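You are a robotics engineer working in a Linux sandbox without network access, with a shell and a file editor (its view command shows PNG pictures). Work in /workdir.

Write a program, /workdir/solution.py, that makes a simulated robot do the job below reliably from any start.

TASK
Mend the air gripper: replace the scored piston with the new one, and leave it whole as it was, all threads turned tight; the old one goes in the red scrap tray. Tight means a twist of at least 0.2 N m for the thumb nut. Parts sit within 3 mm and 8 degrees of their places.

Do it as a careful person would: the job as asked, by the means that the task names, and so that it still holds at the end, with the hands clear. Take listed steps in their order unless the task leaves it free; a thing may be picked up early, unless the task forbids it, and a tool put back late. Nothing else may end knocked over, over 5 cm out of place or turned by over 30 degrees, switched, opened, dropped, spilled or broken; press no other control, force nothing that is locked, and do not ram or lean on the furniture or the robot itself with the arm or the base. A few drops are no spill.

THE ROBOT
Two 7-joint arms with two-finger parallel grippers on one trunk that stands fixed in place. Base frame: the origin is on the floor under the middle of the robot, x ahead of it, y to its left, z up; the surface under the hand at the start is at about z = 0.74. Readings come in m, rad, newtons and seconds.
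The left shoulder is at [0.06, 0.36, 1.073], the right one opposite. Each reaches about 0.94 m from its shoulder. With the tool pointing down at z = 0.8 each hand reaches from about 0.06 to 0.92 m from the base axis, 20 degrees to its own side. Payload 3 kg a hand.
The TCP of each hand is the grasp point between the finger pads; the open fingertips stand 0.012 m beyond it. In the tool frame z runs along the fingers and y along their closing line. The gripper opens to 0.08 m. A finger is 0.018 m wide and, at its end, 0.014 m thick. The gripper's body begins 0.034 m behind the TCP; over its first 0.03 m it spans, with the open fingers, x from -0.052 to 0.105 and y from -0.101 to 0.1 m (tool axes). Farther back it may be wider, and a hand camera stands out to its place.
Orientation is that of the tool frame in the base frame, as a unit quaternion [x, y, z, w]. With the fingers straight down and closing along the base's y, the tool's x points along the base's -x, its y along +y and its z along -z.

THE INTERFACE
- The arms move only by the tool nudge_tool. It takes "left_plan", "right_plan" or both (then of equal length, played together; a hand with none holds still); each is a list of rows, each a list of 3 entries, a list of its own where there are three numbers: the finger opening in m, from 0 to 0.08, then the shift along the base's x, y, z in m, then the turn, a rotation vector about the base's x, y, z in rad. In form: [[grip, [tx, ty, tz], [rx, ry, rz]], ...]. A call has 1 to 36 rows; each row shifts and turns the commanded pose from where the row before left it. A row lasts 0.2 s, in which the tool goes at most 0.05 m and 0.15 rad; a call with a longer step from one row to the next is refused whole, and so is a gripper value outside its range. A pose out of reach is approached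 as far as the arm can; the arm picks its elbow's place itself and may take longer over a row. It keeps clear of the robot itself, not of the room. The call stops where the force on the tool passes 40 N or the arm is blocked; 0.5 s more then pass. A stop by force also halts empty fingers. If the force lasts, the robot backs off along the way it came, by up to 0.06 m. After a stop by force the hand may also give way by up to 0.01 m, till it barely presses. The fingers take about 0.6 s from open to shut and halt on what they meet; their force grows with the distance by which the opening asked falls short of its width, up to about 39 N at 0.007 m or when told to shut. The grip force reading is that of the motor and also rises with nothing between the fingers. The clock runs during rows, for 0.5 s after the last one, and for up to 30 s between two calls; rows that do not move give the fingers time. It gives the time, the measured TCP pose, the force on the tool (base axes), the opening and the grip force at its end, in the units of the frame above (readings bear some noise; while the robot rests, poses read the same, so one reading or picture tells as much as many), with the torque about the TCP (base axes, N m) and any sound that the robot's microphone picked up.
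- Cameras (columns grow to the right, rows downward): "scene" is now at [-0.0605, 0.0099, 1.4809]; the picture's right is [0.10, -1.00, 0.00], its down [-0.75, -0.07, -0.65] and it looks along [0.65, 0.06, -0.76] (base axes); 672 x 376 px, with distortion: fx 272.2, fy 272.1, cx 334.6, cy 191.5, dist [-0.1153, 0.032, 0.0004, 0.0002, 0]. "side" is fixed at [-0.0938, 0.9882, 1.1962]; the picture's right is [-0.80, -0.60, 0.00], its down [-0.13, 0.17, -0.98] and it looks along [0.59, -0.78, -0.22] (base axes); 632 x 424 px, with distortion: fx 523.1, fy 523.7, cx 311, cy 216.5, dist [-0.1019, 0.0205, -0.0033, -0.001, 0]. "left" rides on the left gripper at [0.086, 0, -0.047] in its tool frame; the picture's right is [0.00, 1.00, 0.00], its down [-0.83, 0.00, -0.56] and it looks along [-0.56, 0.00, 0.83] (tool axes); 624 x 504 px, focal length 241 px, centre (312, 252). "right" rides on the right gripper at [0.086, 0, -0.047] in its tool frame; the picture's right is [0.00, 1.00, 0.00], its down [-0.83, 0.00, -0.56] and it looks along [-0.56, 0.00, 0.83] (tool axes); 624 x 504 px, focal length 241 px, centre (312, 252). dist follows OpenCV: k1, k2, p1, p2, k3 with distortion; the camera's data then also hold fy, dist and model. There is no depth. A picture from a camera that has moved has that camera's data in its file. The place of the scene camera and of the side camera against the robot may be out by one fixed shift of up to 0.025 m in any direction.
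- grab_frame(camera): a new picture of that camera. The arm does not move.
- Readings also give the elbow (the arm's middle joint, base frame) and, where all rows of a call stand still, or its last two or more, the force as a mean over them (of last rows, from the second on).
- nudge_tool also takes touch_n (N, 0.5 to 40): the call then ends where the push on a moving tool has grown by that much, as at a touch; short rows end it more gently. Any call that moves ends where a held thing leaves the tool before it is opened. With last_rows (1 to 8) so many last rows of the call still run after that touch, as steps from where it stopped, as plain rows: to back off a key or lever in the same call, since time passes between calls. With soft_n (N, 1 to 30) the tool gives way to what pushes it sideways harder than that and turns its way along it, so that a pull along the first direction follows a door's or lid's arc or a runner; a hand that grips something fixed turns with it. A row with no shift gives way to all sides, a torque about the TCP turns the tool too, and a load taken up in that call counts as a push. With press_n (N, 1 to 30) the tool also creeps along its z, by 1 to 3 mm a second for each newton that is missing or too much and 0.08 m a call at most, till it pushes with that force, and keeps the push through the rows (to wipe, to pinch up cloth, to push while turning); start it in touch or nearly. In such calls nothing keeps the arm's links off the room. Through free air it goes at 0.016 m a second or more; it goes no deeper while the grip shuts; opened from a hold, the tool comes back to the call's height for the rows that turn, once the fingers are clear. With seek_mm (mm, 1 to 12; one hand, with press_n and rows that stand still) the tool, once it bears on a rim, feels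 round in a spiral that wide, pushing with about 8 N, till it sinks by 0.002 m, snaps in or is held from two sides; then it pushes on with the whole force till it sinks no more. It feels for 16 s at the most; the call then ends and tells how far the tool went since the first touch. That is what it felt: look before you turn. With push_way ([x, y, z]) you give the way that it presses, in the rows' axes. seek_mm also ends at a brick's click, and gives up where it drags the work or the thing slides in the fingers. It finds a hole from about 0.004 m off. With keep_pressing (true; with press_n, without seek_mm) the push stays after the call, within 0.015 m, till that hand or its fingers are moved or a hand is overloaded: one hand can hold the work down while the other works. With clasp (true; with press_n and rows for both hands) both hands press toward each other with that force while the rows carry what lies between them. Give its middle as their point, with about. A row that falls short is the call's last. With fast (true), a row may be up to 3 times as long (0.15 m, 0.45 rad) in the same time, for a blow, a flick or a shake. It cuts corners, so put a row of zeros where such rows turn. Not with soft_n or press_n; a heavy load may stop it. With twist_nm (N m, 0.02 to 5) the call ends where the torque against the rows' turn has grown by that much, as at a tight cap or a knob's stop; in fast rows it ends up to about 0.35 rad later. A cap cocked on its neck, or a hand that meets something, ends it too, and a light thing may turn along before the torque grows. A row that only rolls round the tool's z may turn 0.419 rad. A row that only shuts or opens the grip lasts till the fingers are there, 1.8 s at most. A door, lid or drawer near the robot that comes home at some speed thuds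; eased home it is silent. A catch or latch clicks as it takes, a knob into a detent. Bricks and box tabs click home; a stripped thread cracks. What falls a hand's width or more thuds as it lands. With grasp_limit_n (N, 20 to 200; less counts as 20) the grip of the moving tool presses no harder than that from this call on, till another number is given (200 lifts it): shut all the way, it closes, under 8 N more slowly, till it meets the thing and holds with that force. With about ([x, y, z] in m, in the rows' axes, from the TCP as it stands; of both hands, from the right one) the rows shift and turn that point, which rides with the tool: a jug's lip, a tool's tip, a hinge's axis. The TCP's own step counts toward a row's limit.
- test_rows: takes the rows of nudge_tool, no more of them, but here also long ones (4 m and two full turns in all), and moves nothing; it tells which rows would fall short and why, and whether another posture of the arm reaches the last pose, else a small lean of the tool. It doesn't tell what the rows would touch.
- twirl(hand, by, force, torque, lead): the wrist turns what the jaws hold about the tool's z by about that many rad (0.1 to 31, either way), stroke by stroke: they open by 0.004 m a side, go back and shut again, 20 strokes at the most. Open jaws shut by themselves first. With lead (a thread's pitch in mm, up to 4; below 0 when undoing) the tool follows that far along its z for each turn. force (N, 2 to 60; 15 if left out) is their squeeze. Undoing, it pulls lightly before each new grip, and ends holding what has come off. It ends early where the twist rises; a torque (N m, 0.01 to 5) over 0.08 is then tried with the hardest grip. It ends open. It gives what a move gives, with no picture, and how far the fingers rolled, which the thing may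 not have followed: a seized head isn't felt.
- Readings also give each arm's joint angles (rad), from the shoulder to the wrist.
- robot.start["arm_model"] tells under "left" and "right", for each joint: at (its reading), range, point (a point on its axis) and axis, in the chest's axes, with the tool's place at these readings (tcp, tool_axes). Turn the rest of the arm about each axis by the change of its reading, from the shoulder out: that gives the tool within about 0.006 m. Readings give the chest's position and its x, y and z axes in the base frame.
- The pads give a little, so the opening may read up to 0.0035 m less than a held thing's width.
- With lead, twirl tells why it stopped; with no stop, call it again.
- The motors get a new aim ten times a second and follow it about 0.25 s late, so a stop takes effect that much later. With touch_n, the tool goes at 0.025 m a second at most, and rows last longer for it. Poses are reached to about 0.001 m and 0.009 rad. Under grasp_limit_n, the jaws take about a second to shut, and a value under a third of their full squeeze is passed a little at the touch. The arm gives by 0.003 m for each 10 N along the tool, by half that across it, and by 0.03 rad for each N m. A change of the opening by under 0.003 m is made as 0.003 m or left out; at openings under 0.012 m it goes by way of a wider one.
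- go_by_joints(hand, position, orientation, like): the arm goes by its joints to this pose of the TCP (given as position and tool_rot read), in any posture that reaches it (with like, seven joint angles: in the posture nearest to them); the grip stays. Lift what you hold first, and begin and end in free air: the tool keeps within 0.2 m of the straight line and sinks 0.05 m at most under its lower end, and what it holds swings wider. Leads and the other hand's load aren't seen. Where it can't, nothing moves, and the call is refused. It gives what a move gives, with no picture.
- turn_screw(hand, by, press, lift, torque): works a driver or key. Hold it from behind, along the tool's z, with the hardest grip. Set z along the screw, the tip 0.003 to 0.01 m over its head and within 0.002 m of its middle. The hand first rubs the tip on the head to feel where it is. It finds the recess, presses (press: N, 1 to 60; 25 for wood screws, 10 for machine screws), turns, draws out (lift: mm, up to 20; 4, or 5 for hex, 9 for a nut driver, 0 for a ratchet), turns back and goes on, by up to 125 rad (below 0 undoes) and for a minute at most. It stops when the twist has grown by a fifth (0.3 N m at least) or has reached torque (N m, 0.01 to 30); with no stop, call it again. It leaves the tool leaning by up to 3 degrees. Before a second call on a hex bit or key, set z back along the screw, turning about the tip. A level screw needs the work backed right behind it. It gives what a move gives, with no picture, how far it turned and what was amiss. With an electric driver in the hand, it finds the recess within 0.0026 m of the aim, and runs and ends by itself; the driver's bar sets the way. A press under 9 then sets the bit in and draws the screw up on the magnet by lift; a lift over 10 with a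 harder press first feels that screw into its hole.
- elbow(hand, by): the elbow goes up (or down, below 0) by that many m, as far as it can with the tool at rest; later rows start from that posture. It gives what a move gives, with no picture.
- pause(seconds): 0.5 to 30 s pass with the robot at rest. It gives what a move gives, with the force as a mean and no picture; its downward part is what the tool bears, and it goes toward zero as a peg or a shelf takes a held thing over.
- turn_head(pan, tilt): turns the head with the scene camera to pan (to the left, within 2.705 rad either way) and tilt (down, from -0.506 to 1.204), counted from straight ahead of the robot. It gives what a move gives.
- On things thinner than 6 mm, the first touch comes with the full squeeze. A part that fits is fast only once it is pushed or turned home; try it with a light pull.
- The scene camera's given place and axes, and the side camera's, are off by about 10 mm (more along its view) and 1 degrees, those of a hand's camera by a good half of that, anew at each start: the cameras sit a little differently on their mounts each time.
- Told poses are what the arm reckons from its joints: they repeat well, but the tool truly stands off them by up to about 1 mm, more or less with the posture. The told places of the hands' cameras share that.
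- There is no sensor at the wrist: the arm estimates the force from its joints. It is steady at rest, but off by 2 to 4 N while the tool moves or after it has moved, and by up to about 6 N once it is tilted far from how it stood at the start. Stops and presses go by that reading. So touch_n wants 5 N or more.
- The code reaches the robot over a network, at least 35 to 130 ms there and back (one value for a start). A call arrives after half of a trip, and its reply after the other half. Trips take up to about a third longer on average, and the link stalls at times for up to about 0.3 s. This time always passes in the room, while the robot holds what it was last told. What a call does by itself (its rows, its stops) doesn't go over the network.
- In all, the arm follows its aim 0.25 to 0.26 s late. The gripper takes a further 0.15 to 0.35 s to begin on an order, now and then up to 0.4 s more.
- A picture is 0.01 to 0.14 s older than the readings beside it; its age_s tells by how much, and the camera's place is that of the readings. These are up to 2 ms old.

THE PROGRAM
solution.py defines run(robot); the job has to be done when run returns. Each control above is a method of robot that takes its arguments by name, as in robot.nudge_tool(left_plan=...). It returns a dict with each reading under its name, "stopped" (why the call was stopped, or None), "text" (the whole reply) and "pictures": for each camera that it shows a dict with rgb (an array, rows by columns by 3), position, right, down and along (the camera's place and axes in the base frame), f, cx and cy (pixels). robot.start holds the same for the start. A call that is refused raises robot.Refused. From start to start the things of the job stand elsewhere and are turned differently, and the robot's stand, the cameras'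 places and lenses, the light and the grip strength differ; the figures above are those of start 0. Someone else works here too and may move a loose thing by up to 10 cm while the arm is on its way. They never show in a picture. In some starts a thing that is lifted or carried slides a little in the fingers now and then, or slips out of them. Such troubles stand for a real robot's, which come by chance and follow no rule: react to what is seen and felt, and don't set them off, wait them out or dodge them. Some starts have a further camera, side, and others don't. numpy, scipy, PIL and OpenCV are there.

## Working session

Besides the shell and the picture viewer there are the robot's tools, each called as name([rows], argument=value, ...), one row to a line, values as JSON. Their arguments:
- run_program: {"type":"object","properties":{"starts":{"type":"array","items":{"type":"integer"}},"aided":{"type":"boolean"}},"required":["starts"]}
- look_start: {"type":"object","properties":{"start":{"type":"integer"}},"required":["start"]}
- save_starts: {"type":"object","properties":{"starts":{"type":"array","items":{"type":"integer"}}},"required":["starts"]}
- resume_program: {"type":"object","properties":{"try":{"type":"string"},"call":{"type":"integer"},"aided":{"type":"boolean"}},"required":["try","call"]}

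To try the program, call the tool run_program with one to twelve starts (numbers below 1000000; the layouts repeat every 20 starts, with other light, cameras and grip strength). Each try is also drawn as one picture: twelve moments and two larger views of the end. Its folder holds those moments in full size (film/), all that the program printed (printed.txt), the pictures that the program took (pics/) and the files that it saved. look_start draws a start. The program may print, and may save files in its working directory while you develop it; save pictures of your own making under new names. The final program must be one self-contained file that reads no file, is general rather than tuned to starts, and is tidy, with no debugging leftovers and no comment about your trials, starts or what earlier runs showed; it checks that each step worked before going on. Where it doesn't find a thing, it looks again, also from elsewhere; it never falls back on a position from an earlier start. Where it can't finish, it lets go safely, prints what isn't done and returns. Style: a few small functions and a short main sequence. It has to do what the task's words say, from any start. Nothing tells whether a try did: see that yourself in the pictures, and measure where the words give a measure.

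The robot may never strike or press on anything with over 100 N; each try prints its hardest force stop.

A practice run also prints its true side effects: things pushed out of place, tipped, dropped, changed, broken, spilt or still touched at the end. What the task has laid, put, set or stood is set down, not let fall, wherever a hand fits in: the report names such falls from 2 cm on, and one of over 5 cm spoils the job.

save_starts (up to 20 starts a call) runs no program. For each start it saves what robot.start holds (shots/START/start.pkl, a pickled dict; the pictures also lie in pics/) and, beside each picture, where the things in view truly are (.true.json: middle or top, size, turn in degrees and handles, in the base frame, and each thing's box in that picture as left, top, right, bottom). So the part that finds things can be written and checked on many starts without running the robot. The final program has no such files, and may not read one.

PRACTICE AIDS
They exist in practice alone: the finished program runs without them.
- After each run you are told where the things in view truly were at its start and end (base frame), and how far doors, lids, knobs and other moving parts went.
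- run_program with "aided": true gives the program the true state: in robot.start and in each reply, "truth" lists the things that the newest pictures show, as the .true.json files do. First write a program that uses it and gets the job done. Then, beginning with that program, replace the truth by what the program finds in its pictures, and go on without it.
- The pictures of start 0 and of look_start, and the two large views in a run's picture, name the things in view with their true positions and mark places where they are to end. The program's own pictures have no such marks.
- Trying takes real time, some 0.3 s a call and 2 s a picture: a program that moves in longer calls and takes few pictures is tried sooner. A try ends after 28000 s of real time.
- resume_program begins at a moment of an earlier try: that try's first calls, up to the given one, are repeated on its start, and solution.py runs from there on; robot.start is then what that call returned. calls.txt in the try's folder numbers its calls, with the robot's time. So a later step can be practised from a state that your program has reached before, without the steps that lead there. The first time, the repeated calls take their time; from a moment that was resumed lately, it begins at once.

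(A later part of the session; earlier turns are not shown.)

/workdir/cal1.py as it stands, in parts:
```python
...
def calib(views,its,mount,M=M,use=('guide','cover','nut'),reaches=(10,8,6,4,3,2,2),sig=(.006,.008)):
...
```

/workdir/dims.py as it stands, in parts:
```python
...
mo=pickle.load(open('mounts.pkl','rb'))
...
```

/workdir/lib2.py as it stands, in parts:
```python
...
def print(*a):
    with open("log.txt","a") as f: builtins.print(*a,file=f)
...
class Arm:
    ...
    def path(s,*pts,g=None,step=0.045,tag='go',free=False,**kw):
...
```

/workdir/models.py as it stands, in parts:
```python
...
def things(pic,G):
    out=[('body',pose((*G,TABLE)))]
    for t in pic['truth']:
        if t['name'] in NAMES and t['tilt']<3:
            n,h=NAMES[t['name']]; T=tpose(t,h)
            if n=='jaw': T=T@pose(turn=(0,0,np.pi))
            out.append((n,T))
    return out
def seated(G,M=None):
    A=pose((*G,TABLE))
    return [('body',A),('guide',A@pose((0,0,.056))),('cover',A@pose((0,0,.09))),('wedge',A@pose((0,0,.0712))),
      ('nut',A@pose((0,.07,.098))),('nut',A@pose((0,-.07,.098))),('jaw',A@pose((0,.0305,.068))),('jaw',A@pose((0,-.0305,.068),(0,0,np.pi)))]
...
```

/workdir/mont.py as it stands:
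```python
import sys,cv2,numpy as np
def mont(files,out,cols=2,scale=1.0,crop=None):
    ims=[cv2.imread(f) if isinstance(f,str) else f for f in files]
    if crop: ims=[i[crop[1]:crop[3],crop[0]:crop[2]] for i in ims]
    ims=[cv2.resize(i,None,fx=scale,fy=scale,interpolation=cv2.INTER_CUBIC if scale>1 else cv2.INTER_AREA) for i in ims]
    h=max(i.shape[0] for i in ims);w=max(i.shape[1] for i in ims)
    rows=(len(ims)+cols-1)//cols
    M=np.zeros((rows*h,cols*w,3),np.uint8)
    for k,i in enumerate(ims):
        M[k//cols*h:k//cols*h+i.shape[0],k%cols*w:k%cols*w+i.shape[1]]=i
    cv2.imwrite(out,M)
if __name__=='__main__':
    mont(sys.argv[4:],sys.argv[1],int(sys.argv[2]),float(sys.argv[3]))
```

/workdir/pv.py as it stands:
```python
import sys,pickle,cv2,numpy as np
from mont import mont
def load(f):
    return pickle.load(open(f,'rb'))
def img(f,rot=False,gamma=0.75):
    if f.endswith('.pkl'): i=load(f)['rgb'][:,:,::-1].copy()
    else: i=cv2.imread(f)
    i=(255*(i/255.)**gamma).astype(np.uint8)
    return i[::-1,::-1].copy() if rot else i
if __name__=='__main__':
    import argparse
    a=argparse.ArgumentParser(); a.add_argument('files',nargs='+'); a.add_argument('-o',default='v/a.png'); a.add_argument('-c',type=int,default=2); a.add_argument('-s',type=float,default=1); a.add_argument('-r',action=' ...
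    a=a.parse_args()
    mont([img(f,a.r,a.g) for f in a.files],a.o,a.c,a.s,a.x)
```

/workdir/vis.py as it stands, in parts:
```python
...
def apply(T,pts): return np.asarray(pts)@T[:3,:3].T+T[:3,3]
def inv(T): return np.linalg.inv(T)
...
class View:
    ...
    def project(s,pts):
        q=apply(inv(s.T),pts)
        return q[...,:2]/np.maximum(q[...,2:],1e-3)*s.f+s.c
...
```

View /workdir/v/a.png

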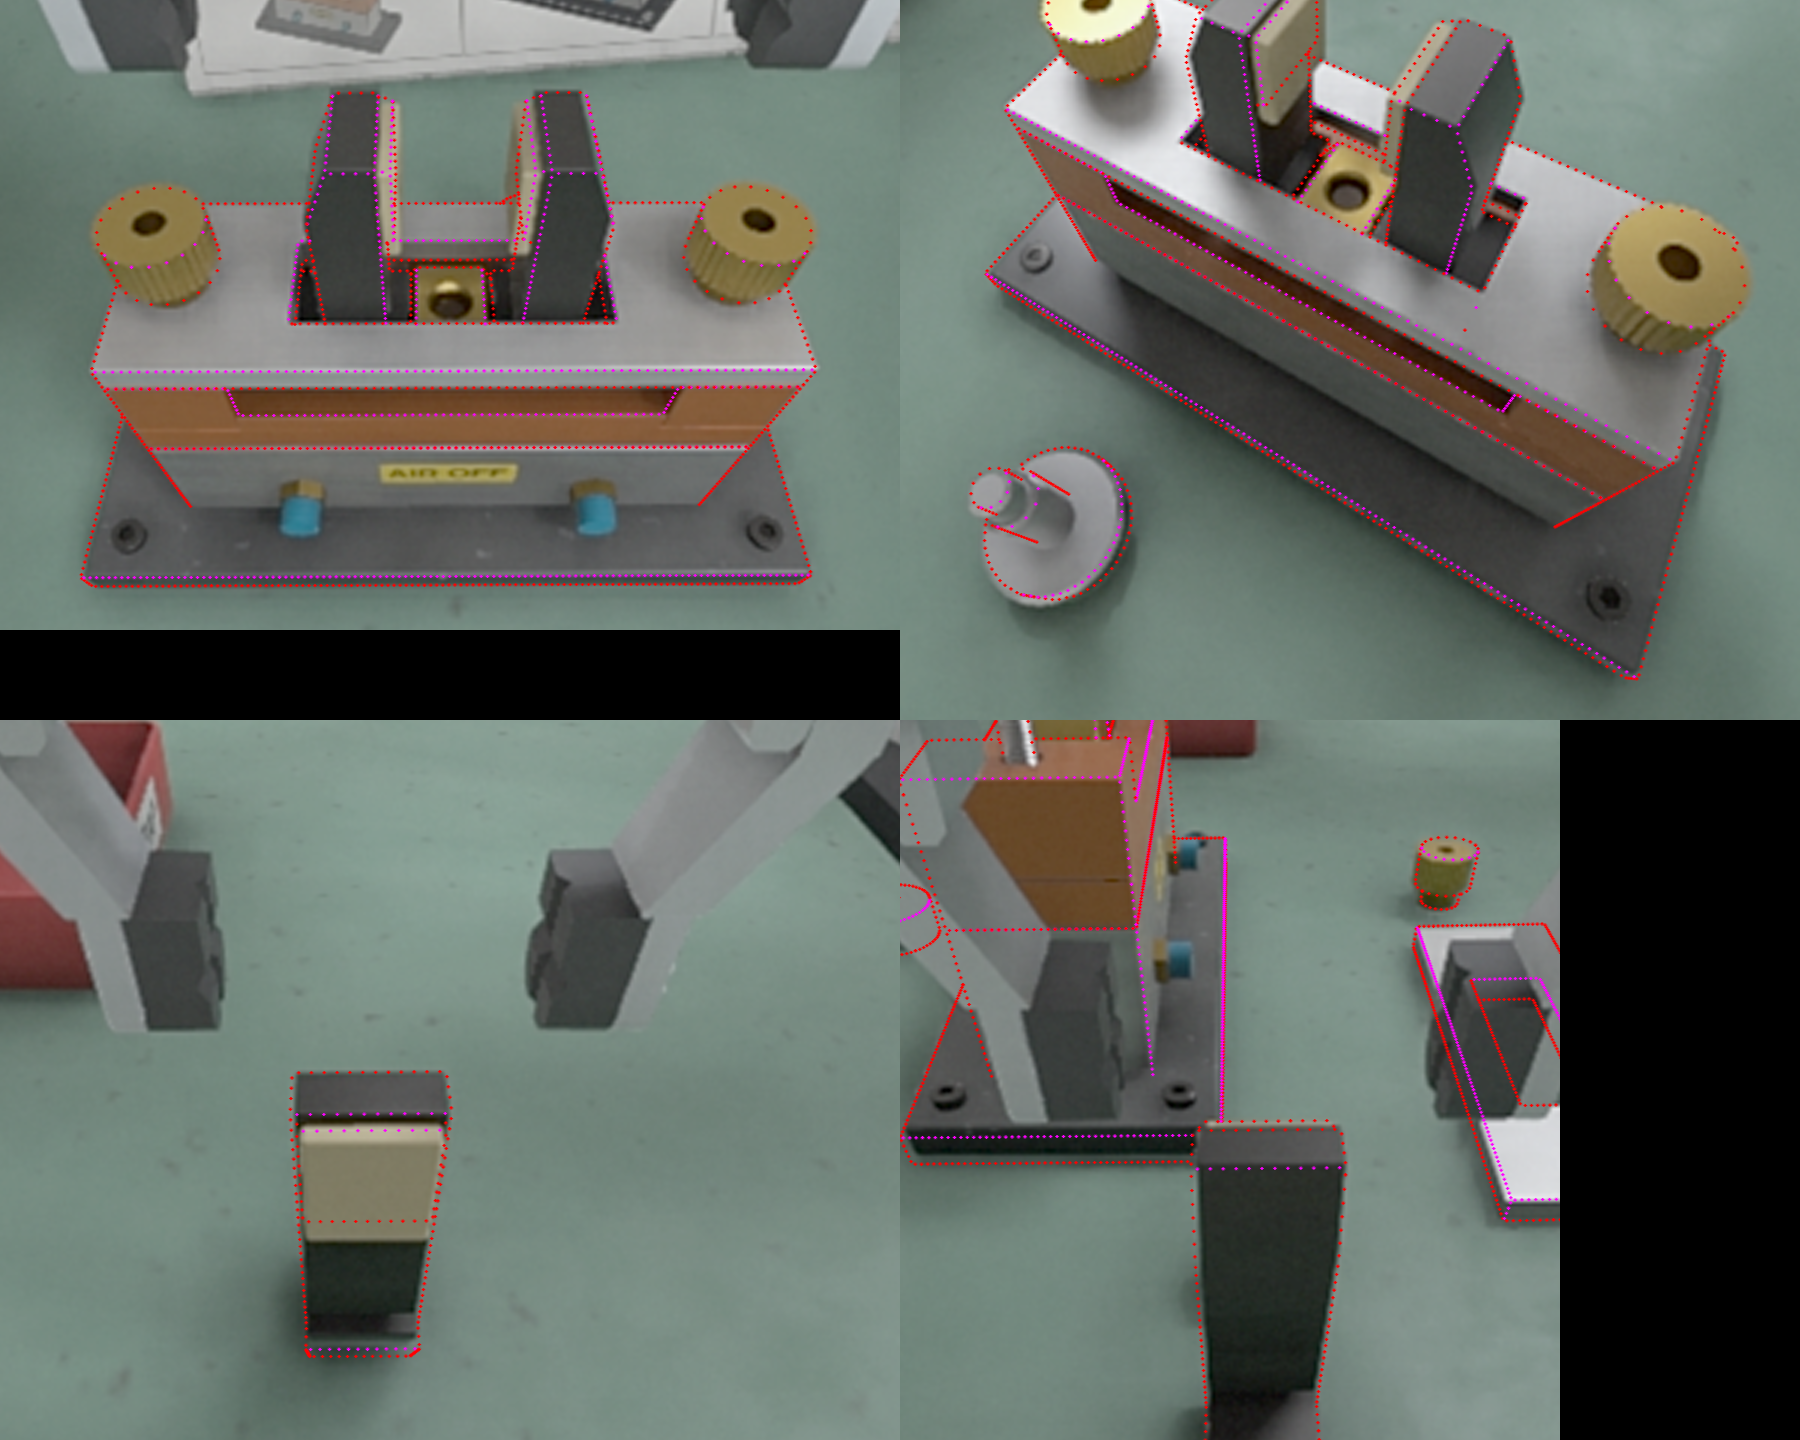

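```bash
cd /workdir && python3 - <<'E'
import os,sys; os.chdir('/workdir'); sys.path.insert(0,'.')
from dims import *
from pv import img
best=[]
for f in glob.glob('runs/011_start*/*.pkl')+glob.glob('runs/00[789]*/*.pkl'):
    p=pickle.load(open(f,'rb'))
    if not p.get('truth') or p['rgb'].shape[0]!=504: continue
    v=View.__new__(View); v.T=np.eye(4); v.T[:3]=np.array([p[k] for k in('right','down','along','position')]).T; v.f=p['f']; v.c=np.array([p['cx'],p['cy']])
    for t in p['truth']:
        if t['name']=='gripper jaw' and t['centre'][2]<0.79:
            c=np.array(t['centre']); d=c-v.T[:3,3]; L=np.linalg.norm(d); uv=v.project(c)
            ax=np.array([np.cos(np.radians(t['yaw']+90)),np.sin(np.radians(t['yaw']+90)),0]) if t['tilt']<10 else np.array([0,0,1])
            if 60<uv[0]<564 and 60<uv[1]<400: best.append((abs(d@ax)/L/L,f,uv,t['tilt'],t['centre'],t['yaw']))
best.sort(key=lambda b:-b[0]); ims=[]; seen=set()
for b in best:
    k=(b[1].split('/')[1],b[3]>10)
    if k in seen: continue
    seen.add(k); print(b)
    u,w=(623-b[2][0]),(503-b[2][1]); im=np.pad(img(b[1],True,0.5),((90,90),(90,90),(0,0)))[int(w):int(w)+180,int(u):int(u)+180]
    ims.append(cv2.resize(im,None,fx=3,fy=3,interpolation=cv2.INTER_CUBIC))
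    if len(ims)==6: break
cv2.imwrite('v/a.png',np.vstack([np.hstack(ims[:3]),np.hstack(ims[3:])]))
E
```

```text
(np.float64(6.44782129804892), 'runs/011_start3/047_missed_jaw+.pkl', array([314.28408086, 262.16265795]), 16, [0.499, 0.371, 0.781], 90.0)
(np.float64(4.886691491939934), 'runs/011_start13/032_look_new.pkl', array([80.86731548, 63.21894511]), 0, [0.47, 0.311, 0.779], -90.0)
(np.float64(3.3451342235107178), 'runs/011_start10/026_look_guide.pkl', array([ 69.58705464, 236.02799229]), 0, [0.42, 0.11, 0.779], 90.0)
(np.float64(3.31337002158985), 'runs/011_start5/024_look_guide.pkl', array([ 70.57708056, 236.62403238]), 0, [0.471, 0.009, 0.779], 90.0)
(np.float64(3.2804678424623863), 'runs/011_start8/044_over_guide.pkl', array([ 72.86181913, 196.69795217]), 0, [0.421, 0.03, 0.779], 90.0)
(np.float64(2.6067635513786596), 'runs/008_start19/old2.pkl', array([ 75.3181811 , 101.53554161]), 0, [0.411, 0.129, 0.779], -90.0)
```

View /workdir/v/a.png

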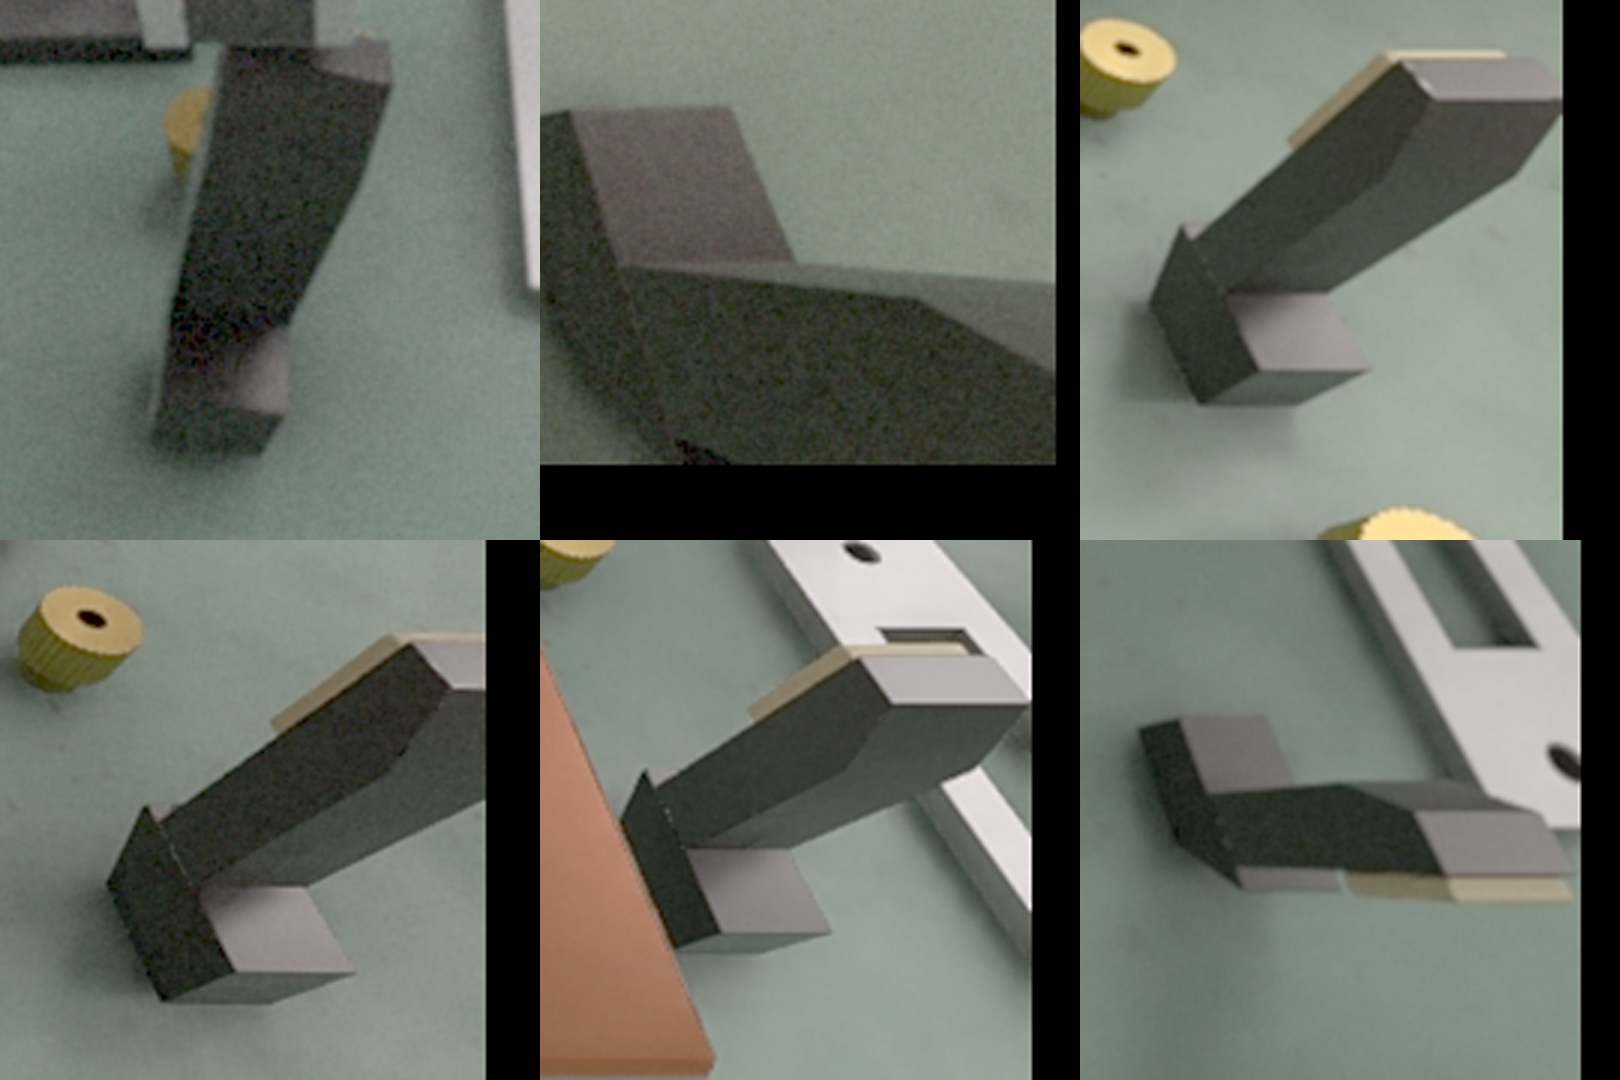

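```bash
cd /workdir && sed -n '229,243p' runs/011_start19/log.txt | cut -c1-170; sed -n '10,26p' runs/011_start19/log.txt | cut -c1-150; python3 pv.py runs/011_start19/064_tight.pkl runs/011_start19/065_tight2.pkl -r -c 2 -s 1.3 -g 0.55
```

```text
[down nut+] t=403.8 p=[569.4 120.4 860.2] e=[0.0 0.0 0.0] rv=[-0.3 0.1 -31.1] F=[-0.2 -1.1 -0.5] M=[0.09 -0.04 0.14] gap=24.4 gf=45.5 stopped in row 7: the force on the t
   short by -0.1
[first] t=405.7 p=[570.7 120.0 858.6] e=[1.3 -0.4 0.8] rv=[-0.0 0.5 -148.7] F=[4.8 0.3 0.1] M=[-0.03 0.24 0.05] gap=24.4 gf=46.1 
[pull] t=406.5 p=[570.6 120.0 858.6] e=[1.2 -0.4 -3.0] rv=[-0.0 0.5 -148.7] F=[10.2 -1.6 -10.0] M=[-0.07 0.18 0.03] gap=24.4 gf=45.6 
  PIC 062_started nut [570, 120, 856] y-103 t0
[3 strokes] t=415.8 p=[570.5 120.1 857.1] e=[1.1 -0.3 -1.0] rv=[0.2 0.8 -148.9] F=[0.7 1.4 -0.7] M=[-0.03 -0.28 0.04] gap=24.6 gf=46.0 
[3 strokes] t=423.7 p=[570.3 120.1 856.6] e=[0.9 -0.3 -1.0] rv=[-0.0 0.6 -148.8] F=[4.1 -0.6 1.2] M=[-0.04 0.29 0.01] gap=24.4 gf=46.3 
[3 strokes] t=431.6 p=[570.5 120.2 854.5] e=[1.1 -0.2 -2.5] rv=[-0.2 1.1 -148.9] F=[5.3 -0.1 1.0] M=[0.00 0.24 -0.05] gap=25.2 gf=46.1 
[3 strokes] t=439.4 p=[570.1 119.9 853.0] e=[0.7 -0.5 -3.5] rv=[0.2 0.6 -148.9] F=[3.5 -1.1 -0.5] M=[0.06 0.01 0.09] gap=24.4 gf=45.7 
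[3 strokes] t=447.2 p=[570.2 119.8 851.5] e=[0.8 -0.6 -4.5] rv=[-0.2 -0.0 -148.1] F=[3.4 1.0 0.1] M=[-0.67 0.21 0.37] gap=24.6 gf=45.5 
  PIC 063_screwed jaw [570, 80, 847] y88 t1; nut [570, 120, 850] y52 t0
[back] t=449.9 p=[568.8 120.1 850.6] e=[-0.6 -0.3 -5.7] rv=[-0.9 0.3 -31.3] F=[0.5 0.3 -0.5] M=[-0.08 0.20 -0.02] gap=25.0 gf=46.3 
[stroke] t=451.9 p=[570.9 120.3 850.7] e=[0.0 0.0 0.0] rv=[-0.3 0.9 -147.7] F=[0.2 -0.7 -0.8] M=[0.02 0.11 0.32] gap=24.8 gf=46.1 stopped in row 5: the torque grew by the
[rest] t=453.1 p=[570.9 120.3 850.7] e=[0.0 0.0 0.0] rv=[-0.3 0.8 -147.6] F=[-0.1 -1.0 -0.8] M=[0.04 0.09 0.29] gap=24.8 gf=45.8 
  PIC 064_tight jaw [570, 79, 847] y88 t1; nut [570, 120, 849] y-65 t0
  PIC 005_scene 
[go] t=14.4 p=[569.6 120.0 880.2] e=[-0.4 -0.0 0.2] rv=[-0.0 0.2 -148.9] F=[1.0 -0.3 -0.5] M=[0.02 0.10 0.10] gap=35.8 gf=0.0 
[go] t=15.5 p=[570.0 120.5 854.7] e=[0.0 0.5 -0.8] rv=[-0.0 0.2 -148.9] F=[0.4 0.6 0.2] M=[-0.05 0.03 -0.03] gap=35.8 gf=0.1 
[grip] t=16.7 p=[570.2 120.0 854.7] e=[0.2 -0.0 -0.8] rv=[-0.0 -0.0 -148.9] F=[2.5 -1.6 -0.2] M=[0.00 0.10 -0.04] gap=25.0 gf=45.8 
[first] t=18.4 p=[569.3 120.1 855.1] e=[-0.7 0.1 -0.8] rv=[-0.1 0.0 -30.7] F=[-4.5 0.1 1.3] M=[0.06 0.12 -0.01] gap=25.0 gf=46.0 
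[3 strokes] t=26.6 p=[569.8 119.6 856.6] e=[-0.2 -0.4 0.0] rv=[0.0 -0.1 -31.0] F=[-0.5 -3.4 -1.9] M=[-0.03 0.00 0.05] gap=24.8 gf=45.8 
[3 strokes] t=34.4 p=[569.4 119.9 857.8] e=[-0.6 -0.1 0.5] rv=[-0.2 -0.1 -30.9] F=[-4.5 -0.4 -0.2] M=[0.21 -0.05 0.05] gap=24.4 gf=46.1 
[3 strokes] t=42.3 p=[568.6 120.5 860.1] e=[-1.4 0.5 2.1] rv=[0.0 -0.1 -31.3] F=[-6.7 1.5 1.4] M=[0.14 -0.01 0.04] gap=24.8 gf=46.0 
[3 strokes] t=50.5 p=[568.9 120.2 861.2] e=[-1.1 0.2 2.5] rv=[-0.1 0.1 -30.7] F=[-2.6 -0.5 -0.2] M=[0.02 0.29 0.05] gap=24.4 gf=45.9 
[3 strokes] t=58.8 p=[569.5 120.0 862.9] e=[-0.5 -0.0 3.5] rv=[0.0 -0.1 -31.0] F=[-2.9 -0.2 -0.1] M=[0.11 0.01 -0.02] gap=24.8 gf=46.0 
[3 strokes] t=66.6 p=[568.9 120.3 863.8] e=[-1.1 0.3 3.8] rv=[0.0 -0.1 -31.0] F=[-3.9 -1.5 0.1] M=[0.30 -0.06 0.05] gap=24.8 gf=46.1 
[pull] t=67.7 p=[568.9 120.3 863.8] e=[-1.1 0.3 -3.5] rv=[0.0 0.1 -31.2] F=[1.1 -4.3 -15.5] M=[0.26 -0.07 0.05] gap=24.8 gf=46.1 
[pull] t=71.8 p=[570.2 120.2 873.1] e=[0.2 0.2 4.7] rv=[-0.1 -0.1 -31.2] F=[0.5 -0.5 -1.4] M=[0.09 0.12 -0.10] gap=24.4 gf=46.4 
  PIC 006_off nut [571, 120, 864] y15 t0
[carry] t=76.0 p=[489.4 210.4 776.0] e=[-0.6 0.4 4.4] rv=[-0.1 -0.3 -89.8] F=[0.7 0.5 -0.3] M=[0.02 0.11 0.11] gap=24.4 gf=45.9 
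  PIC 007_over_nut+ nut [490, 210, 767] y-43 t0
   in hand [ 0.6 -0.4  0.1] 0
```

View /workdir/v/a.png

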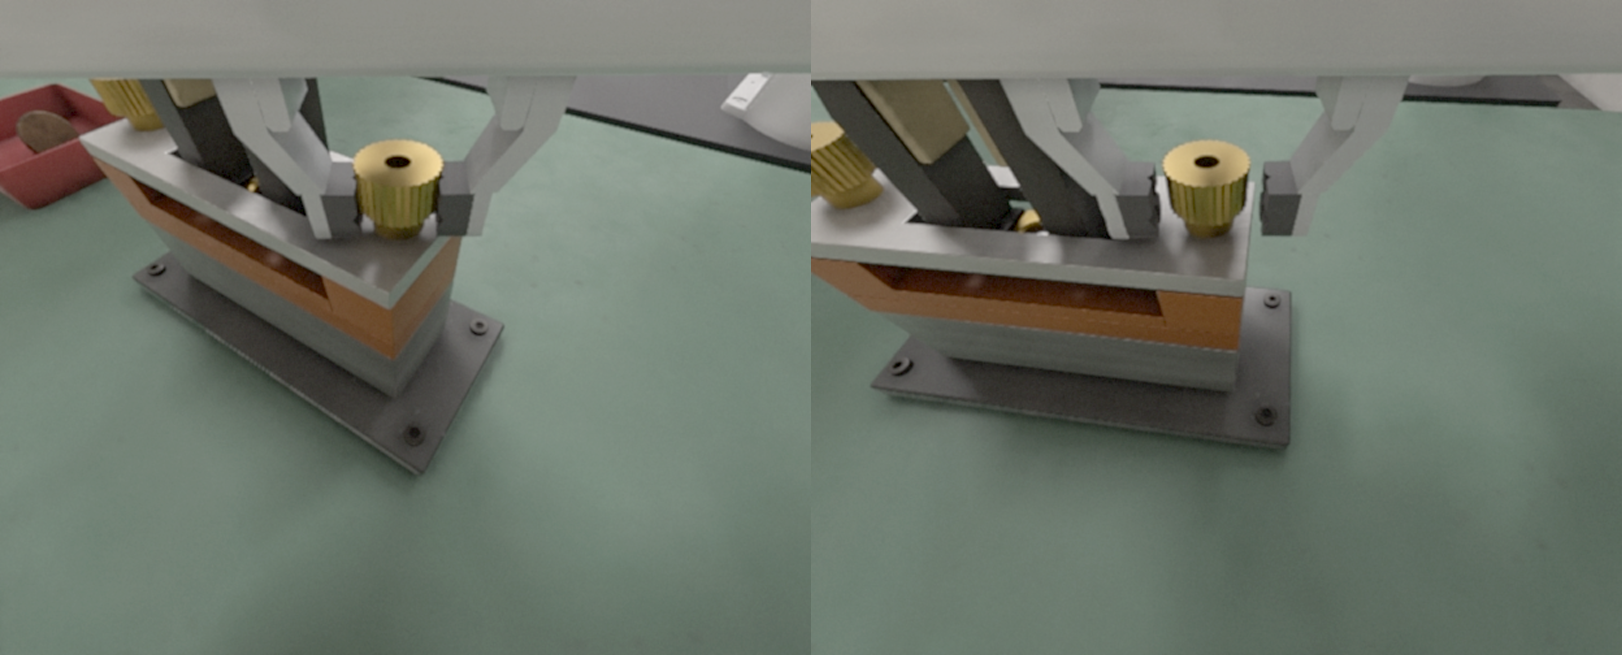

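```bash
cd /workdir && cat > fing.py <<'E'
from dims import *
def tool(p):
    T=np.eye(4); T[:3,:3]=p['R']; T[:3,3]=p['tcp']; return T
if __name__=='__main__':
    ims=[]
    for s,pat in ((14,'001*'),(2,'*023_left_jaw-')):
        p=load(s,pat)[0]; v=View(p,mo[s]); T=tool(p); g=p['gap']*500
        print(g, np.round(inv(T)@v.told,4))
        sc=8; im=cv2.resize((255*(v.rgb[:,:,::-1]/255.)**0.5).astype(np.uint8),None,fx=sc,fy=sc,interpolation=cv2.INTER_CUBIC)
        for x in (9,):
          for y in (0,5,10,14,20,25):
            for z in (12,6,0,-6,-12,-20,-34):
                for sg in (1,-1):
                    q=v.project(apply(T,np.array([x,sg*(g+y),z])/1000)); cv2.circle(im,tuple(np.round((q+0.5)*sc-0.5).astype(int)),3,(0,0,255),-1)
        for y in (0,5,10):
            for z in (-6,-12):
                for sg in (1,-1):
                    q=v.project(apply(T,np.array([-9,sg*(g+y),z])/1000)); cv2.circle(im,tuple(np.round((q+0.5)*sc-0.5).astype(int)),3,(255,0,0),-1)
        im=im[::-1,::-1]; c=int(312-g*2.5)
        ims.append(im[10*sc:190*sc,(c-100)*sc:(c+20)*sc])
    cv2.imwrite('v/a.png',np.hstack(ims))
E
python3 fing.py
```

```text
39.95 [[-0.0024 -0.8277 -0.5612  0.0858]
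 [ 1.     -0.0012 -0.0023 -0.0014]
 [ 0.0013 -0.5612  0.8277 -0.0474]
 [ 0.      0.      0.      1.    ]]
22.450000000000003 [[ 1.000e-03 -8.276e-01 -5.615e-01  8.550e-02]
 [ 1.000e+00  1.200e-03  1.000e-04 -9.000e-04]
 [ 7.000e-04 -5.615e-01  8.276e-01 -4.700e-02]
 [ 0.000e+00  0.000e+00  0.000e+00  1.000e+00]]
```

View /workdir/v/a.png

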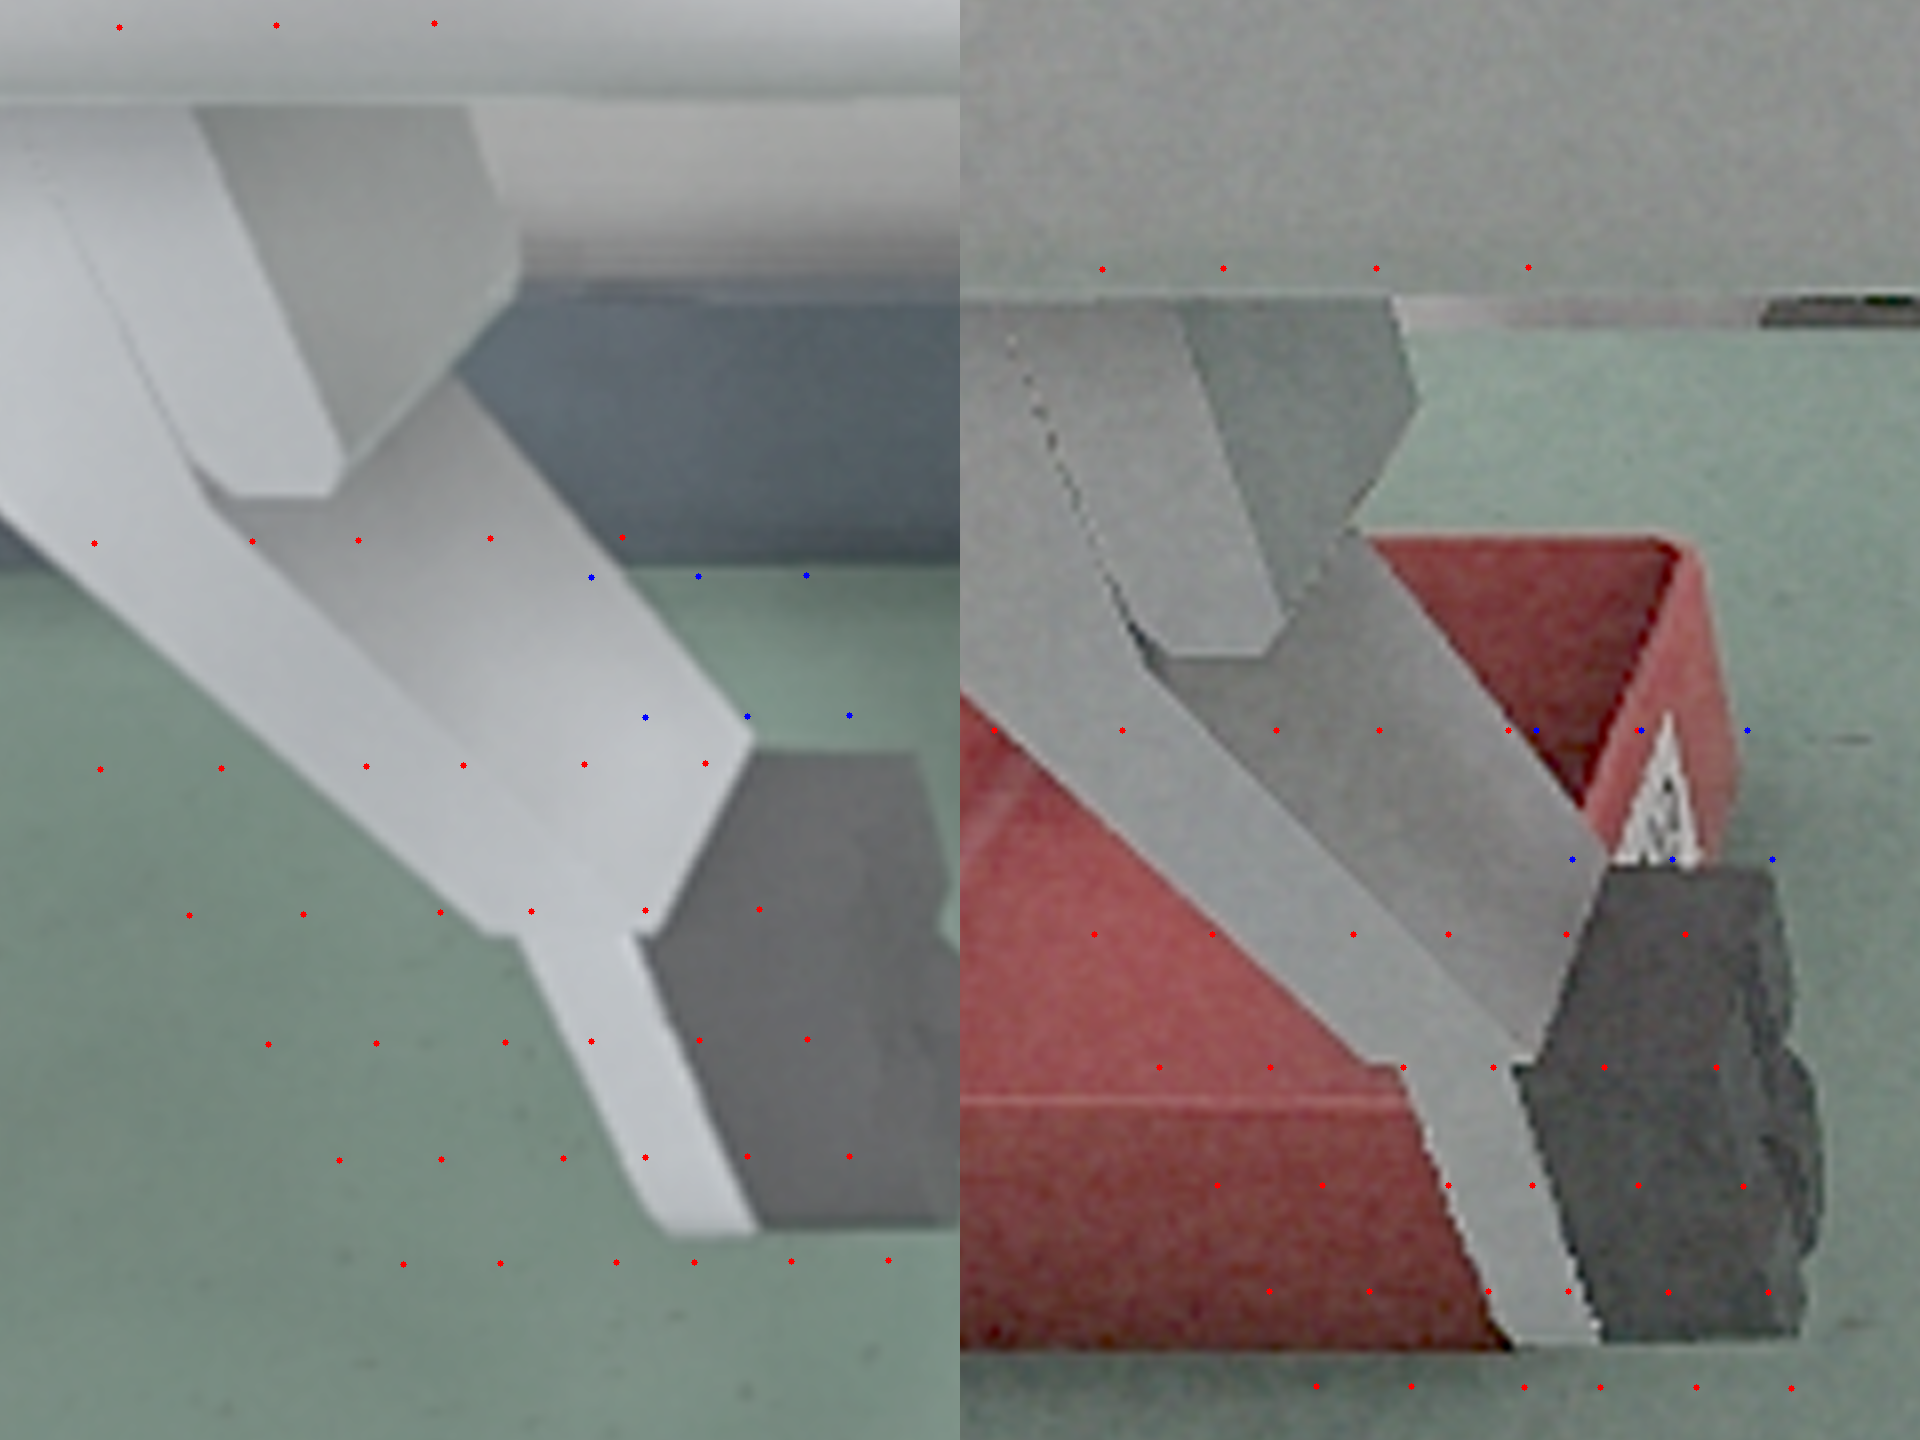

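```bash
cd /workdir && python3 - <<'E'
from fing import *
np.set_printoptions(precision=2,suppress=True,linewidth=200)
for s in (14,2,15):
    L=[]
    for f in sorted(glob.glob(f'runs/011_start{s}/*.pkl')):
        p=pickle.load(open(f,'rb'))
        if p['cam']!='left': continue
        v=View(p); X=inv(tool(p))@v.told
        L.append(np.r_[X[:3,3]*1000,np.degrees(Rotation.from_matrix(X[:3,:3]).as_rotvec())])
    L=np.array(L); print(s,np.median(L,0),L.std(0)); print((L-np.median(L,0))[:8])
print(p.keys(),p.get('age_s'))
st=pickle.load(open('shots/14/start.pkl','rb'))
for h in('left','right'):
    T=np.eye(4); T[:3,:3]=Rotation.from_quat(st[h+'_tool_rot']).as_matrix(); T[:3,3]=st[h+'_position']
    np.set_printoptions(precision=4); print(inv(T)@View(st['pictures'][h]).told)
E
```

```text
14 [ 84.7    0.12 -47.12 -26.8  -26.86  87.1 ] [0.51 0.64 0.24 0.09 0.08 0.05]
[[ 1.14 -1.48 -0.25  0.14  0.03  0.09]
 [ 2.08 -1.42  0.32 -0.39 -0.35 -0.03]
 [ 0.14 -0.65 -0.39 -0.05  0.02 -0.03]
 [ 0.58  1.09 -0.16 -0.07 -0.03 -0.03]
 [ 0.36 -0.55 -0.17  0.05  0.    0.07]
 [-0.    0.45 -0.14  0.02  0.05  0.1 ]
 [-0.13  0.2  -0.12  0.02 -0.06 -0.04]
 [ 0.22 -1.26  0.24  0.04  0.03  0.01]]
2 [ 85.5   -0.94 -47.07 -26.8  -26.79  87.03] [0.38 0.21 0.32 0.05 0.06 0.05]
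[[ 0.82 -0.03 -0.02  0.08  0.05  0.03]
 [ 1.18  0.54 -0.01 -0.12 -0.1   0.02]
 [ 0.33  0.02 -0.21  0.07 -0.02 -0.09]
 [-0.25  0.36  0.05 -0.04 -0.06 -0.1 ]
 [ 1.05 -0.04 -0.3  -0.   -0.12 -0.03]
 [-0.09  0.1  -0.03  0.    0.01  0.06]
 [-0.3  -0.27 -0.53  0.01 -0.01 -0.1 ]
 [ 0.89 -0.02  0.11 -0.11  0.02  0.05]]
15 [ 85.9   -0.94 -47.1  -26.74 -26.78  86.96] [0.47 0.31 0.18 0.06 0.07 0.06]
[[ 0.9   1.07  0.26  0.08  0.14  0.1 ]
 [ 1.29  0.85 -0.05 -0.06  0.14  0.08]
 [ 0.39  0.04 -0.   -0.02 -0.06 -0.03]
 [-1.16  0.31  0.27 -0.01 -0.05 -0.02]
 [ 0.78  0.29  0.2  -0.06  0.1   0.  ]
 [-0.19 -0.09  0.14 -0.02 -0.02  0.02]
 [-0.12 -0.15  0.06 -0.05 -0.01  0.  ]
 [ 1.09  0.59 -0.03 -0.05  0.06  0.02]]
dict_keys(['position', 'right', 'down', 'along', 'f', 'cx', 'cy', 'age_s', 'rgb', 'tcp', 'R', 'truth', 'gap', 'cam']) 0.049
[[ 0.     -0.8265 -0.5631  0.0857]
 [ 1.      0.0007 -0.0009 -0.0013]
 [ 0.0012 -0.5631  0.8265 -0.047 ]
 [ 0.      0.      0.      1.    ]]
[[-0.0002 -0.8268 -0.5623  0.0852]
 [ 1.      0.0004 -0.0008  0.0005]
 [ 0.0008 -0.5623  0.8268 -0.0494]
 [ 0.      0.      0.      1.    ]]
```

```bash
cd /workdir && python3 - <<'E'
from fing import *
np.set_printoptions(precision=2,suppress=True,linewidth=200)
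for s in (14,15):
    for f in sorted(glob.glob(f'runs/011_start{s}/*.pkl')):
        if not any(k in f for k in('grip','tight','missed')): continue
        p=pickle.load(open(f,'rb'))
        v=View(p); X=inv(tool(p))@v.told; d=tool(p)[:3,:3]@(X[:3,3]-[0.086,0,-0.047])
        print(f[5:].ljust(34),p['tcp'],X[:3,3]*1000,d*1000,np.degrees(Rotation.from_matrix(X[:3,:3]).as_rotvec()))
E
```

```text
011_start14/013_grip_cover.pkl     [0.57 0.21 0.85] [ 84.6    0.23 -46.8 ] [ 0.23 -1.4  -0.2 ] [-26.77 -26.95  87.06]
011_start14/017_grip_jaw+.pkl      [0.57 0.17 0.86] [ 84.7    0.28 -47.2 ] [ 0.28 -1.3   0.2 ] [-26.78 -26.89  87.12]
011_start14/021_grip_jaw-.pkl      [0.57 0.12 0.86] [ 84.8    0.46 -47.2 ] [ 0.46 -1.2   0.2 ] [-26.83 -26.85  87.04]
011_start14/025_grip_guide.pkl     [0.57 0.15 0.81] [ 84.5    0.31 -47.2 ] [ 0.31 -1.5   0.2 ] [-26.88 -26.82  87.1 ]
011_start14/029_grip_old.pkl       [0.57 0.15 0.81] [ 84.67   0.12 -47.44] [ 0.12 -1.33  0.44] [-26.76 -26.84  87.05]
011_start14/033_missed_new.pkl     [0.68 0.19 0.78] [ 85.51  -0.85 -47.06] [ 0.34 -0.93  0.06] [-26.72 -26.89  87.15]
011_start14/035_missed_new.pkl     [0.67 0.17 0.78] [ 85.37  -1.15 -47.2 ] [ 0.43 -1.24  0.2 ] [-26.7  -26.95  87.16]
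011_start15/013_grip_cover.pkl     [0.57 0.11 0.85] [ 86.1   -0.93 -46.6 ] [-0.93  0.1  -0.4 ] [-26.72 -26.8   86.97]
011_start15/017_grip_jaw+.pkl      [0.57 0.07 0.86] [ 85.9   -1.13 -46.9 ] [-1.13 -0.1  -0.1 ] [-26.73 -26.75  86.94]
011_start15/021_grip_jaw-.pkl      [0.57 0.02 0.86] [ 85.9   -0.83 -47.  ] [-0.83 -0.09 -0.  ] [-26.68 -26.89  86.97]
011_start15/025_grip_guide.pkl     [0.57 0.05 0.81] [ 85.9   -1.27 -47.2 ] [-1.27 -0.1   0.2 ] [-26.72 -26.8   86.96]
011_start15/029_grip_old.pkl       [0.57 0.05 0.81] [ 85.5    0.52 -49.3 ] [ 0.52 -0.5   2.3 ] [-26.72 -26.85  86.91]
011_start15/033_grip_new.pkl       [0.42 0.06 0.78] [ 85.8   -0.89 -47.1 ] [-0.89 -0.2   0.1 ] [-26.67 -26.85  86.93]
011_start15/037_grip_guide.pkl     [0.3  0.15 0.75] [ 86.03  -1.01 -47.12] [-1.01  0.03  0.12] [-26.8  -26.74  86.8 ]
011_start15/041_grip_jaw-.pkl      [ 0.42 -0.08  0.79] [ 85.63  -0.97 -47.32] [-0.97 -0.37  0.32] [-26.68 -26.85  86.92]
011_start15/045_grip_jaw+.pkl      [0.51 0.27 0.79] [ 85.9   -0.93 -47.2 ] [-0.93 -0.1   0.2 ] [-26.76 -26.84  86.98]
011_start15/049_grip_cover.pkl     [0.41 0.25 0.75] [ 85.66  -1.34 -46.98] [-1.34 -0.33 -0.02] [-26.62 -26.77  86.83]
011_start15/053_grip_nut-.pkl      [ 0.51 -0.16  0.75] [ 85.9   -0.82 -47.3 ] [-0.82 -0.1   0.3 ] [-26.66 -26.9   86.97]
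011_start15/057_tight.pkl          [ 0.57 -0.02  0.86] [ 85.98  -0.75 -46.94] [-0.7  -0.28 -0.06] [-26.63 -26.77  87.05]
011_start15/058_tight2.pkl         [ 0.57 -0.02  0.86] [ 85.85  -0.69 -47.34] [-0.6  -0.38  0.34] [-26.64 -26.79  87.03]
011_start15/060_grip_nut+.pkl      [0.51 0.21 0.75] [ 85.63  -0.9  -47.16] [-0.9  -0.37  0.16] [-26.68 -26.77  87.  ]
011_start15/064_tight.pkl          [0.57 0.12 0.86] [ 86.35  -0.94 -46.98] [-0.99 -0.17 -0.02] [-26.64 -26.75  86.92]
011_start15/065_tight2.pkl         [0.57 0.12 0.86] [ 85.92  -0.74 -47.22] [-0.72 -0.16  0.21] [-26.73 -26.8   86.98]
```

```bash
cd /workdir && cat > data.py <<'E'
from models import *
import pickle,glob,functools
np.set_printoptions(precision=2,suppress=True,linewidth=200)
S=(0,2,3,5,6,8,10,13,14,15,17,19)
a=np.radians(34.2)
NOM=np.array([[0,-np.cos(a),-np.sin(a),0.086],[1,0,0,0],[0,-np.sin(a),np.cos(a),-0.047],[0,0,0,1]])
def told(p):
    T=np.eye(4); T[:3]=np.array([p[k] for k in('right','down','along','position')]).T; return T
@functools.cache
def offset(s,cam,run='011'):
    d=[]
    for f in glob.glob(f'runs/{run}_start{s}/*grip_*.pkl'):
        p=pickle.load(open(f,'rb'))
        if p['cam']==cam: d.append((told(p)@inv(NOM))[:3,3]-p['tcp'])
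    return np.median(d,0)
def load(s,pat,run='011',cam='left'):
    out=[]
    for f in sorted(glob.glob(f'runs/{run}_start{s}/{pat}.pkl')):
        p=pickle.load(open(f,'rb'))
        if p['cam']!=cam: continue
        p['position']=np.array(p['position'])-offset(s,cam); p['tool']=told(p)@inv(NOM); p['name']=f.split('/')[-1][:-4]; out.append(p)
    return out
def getG(s):
    p=load(s,'002*')[0]; return np.round([t for t in p['truth'] if t['name']=='cover plate'][0]['centre'][:2],2)
def fmt(m): return f"{np.round(m[:3,3]*1000,1)} {np.round(np.degrees(Rotation.from_matrix(m[:3,:3]).as_rotvec()),2)}"
E
cat > cal2.py <<'E'
from data import *
from cal1 import calib
mo=pickle.load(open('mounts.pkl','rb')); out={}
for s in S:
    G=getG(s); P=load(s,'00[1234]*')+load(s,'*look_cover')[:1]+load(s,'*look_jaw*')[:2]+load(s,'*look_guide')[:1]+load(s,'*grip_guide')[:1]+load(s,'*grip_jaw*')[:2]
    views=[View(p) for p in P]; its=[seated(G) if k<4 else things(p,G) for k,p in enumerate(P)]
    m,q=calib(views,its,mo[s],use=('guide','cover','nut','body'),reaches=(5,4,3,2,2,2)); out[s]=m
    res=[]
    for v,it in zip(views,its):
        mm,qq=calib([v],[it],m,use=('guide','cover','nut','body'),reaches=(3,2),sig=(.02,.008)); c=np.r_[G,0.83]
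        res.append((apply(v.told@m@inv(v.told@mm),c)-c)*1000)
    res=np.array(res); print(s,fmt(m),round(q,2),'per-view',res[:4].ravel(),'|',res[4:].mean(0),res[4:].std(0))
pickle.dump(out,open('mounts2.pkl','wb'))
E
python3 cal2.py
```

```text
0 [5.8 5.1 9.6] [-0.02 -0.24  0.17] 0.47 per-view [ 1.13  0.47 -1.57  0.01  0.33  0.39  0.28 -0.   -0.17 -0.17  0.61 -0.71] | [-0.01 -0.   -0.08] [0.15 0.24 0.52]
2 [-1.   2.  -9.5] [ 0.2   0.7  -0.27] 0.55 per-view [ 0.53 -0.57 -1.05  0.53 -0.28 -0.6  -0.07 -0.23  0.58  0.46  0.16 -0.3 ] | [-0.   -0.08  0.21] [0.15 0.19 0.32]
3 [-3.3 -1.  -1.8] [ 0.23 -0.16  0.35] 0.4 per-view [ 0.25  0.38 -1.12  0.17  0.34 -1.13 -0.12  0.25  0.96  0.1  -0.65 -0.46] | [-0.06 -0.04  0.24] [0.1  0.24 0.45]
5 [-4.   2.6 12.4] [-0.06  0.27 -0.63] 0.47 per-view [ 0.61 -0.55 -1.14  0.29 -0.77 -0.31 -0.35  0.13  0.44  0.41 -0.08 -0.24] | [-0.02  0.25 -0.09] [0.17 0.97 0.52]
6 [ 0.3  3.4 -4.4] [-0.93  0.09 -0.23] 0.44 per-view [-0.63 -0.42 -0.76  0.32 -0.72 -0.1  -0.03 -0.17  2.2   0.65  0.03 -0.02] | [-0.02  0.05  0.16] [0.12 0.19 0.19]
8 [-4.4  0.2 -3.1] [-0.49  0.5   0.23] 0.46 per-view [-0.65 -0.38 -0.73 -0.53 -0.74 -0.25 -0.29  0.48  2.38  0.03 -1.23 -0.03] | [-0.1  -0.24  0.49] [0.14 0.27 0.49]
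10 [-2.8 -7.7 -0.6] [-0.92  0.04 -0.2 ] 0.42 per-view [-0.37  0.59 -0.4  -0.35  1.07 -1.05  0.29  0.49  0.31 -0.35 -0.64 -0.41] | [0.19 0.13 0.16] [0.12 0.24 0.37]
13 [ 3.4  4.  -1.6] [-0.25 -0.3  -0.15] 0.43 per-view [ 0.37 -0.3   0.09  1.02 -0.07 -0.44  0.01  0.14  0.26  0.1   0.29 -0.26] | [ 0.02 -0.18 -0.09] [0.21 0.19 0.28]
14 [ 5.4 -4.5 -9.4] [-0.07  0.3   0.16] 0.5 per-view [ 0.11 -0.11 -0.28  0.19 -0.66 -0.35 -0.18 -0.03  1.49  0.22 -0.22 -0.3 ] | [ 0.02 -0.04  0.24] [0.14 0.23 0.36]
15 [ 5.4  3.7 -0.8] [ 0.13 -0.08  0.25] 0.48 per-view [-0.23  0.17 -0.18 -0.27  0.09 -0.59 -0.27 -0.06  1.03 -0.2  -0.34 -0.4 ] | [0.02 0.03 0.03] [0.22 0.13 0.48]
17 [ -2.9   2.3 -11. ] [ 0.93 -0.    0.02] 0.44 per-view [ 1.48 -0.9  -4.26  0.47 -0.3  -0.62 -0.37 -0.06  0.35 -0.07 -0.76 -1.88] | [ 0.   -0.42  0.07] [0.14 0.57 0.61]
19 [ -1.8   3.5 -11.3] [0.23 0.2  0.2 ] 0.44 per-view [-0.32  0.26  0.71  0.71 -0.03 -1.03 -0.2   0.15  1.99  0.08  0.19 -0.79] | [ 0.01 -0.18  0.14] [0.09 0.16 0.41]
```

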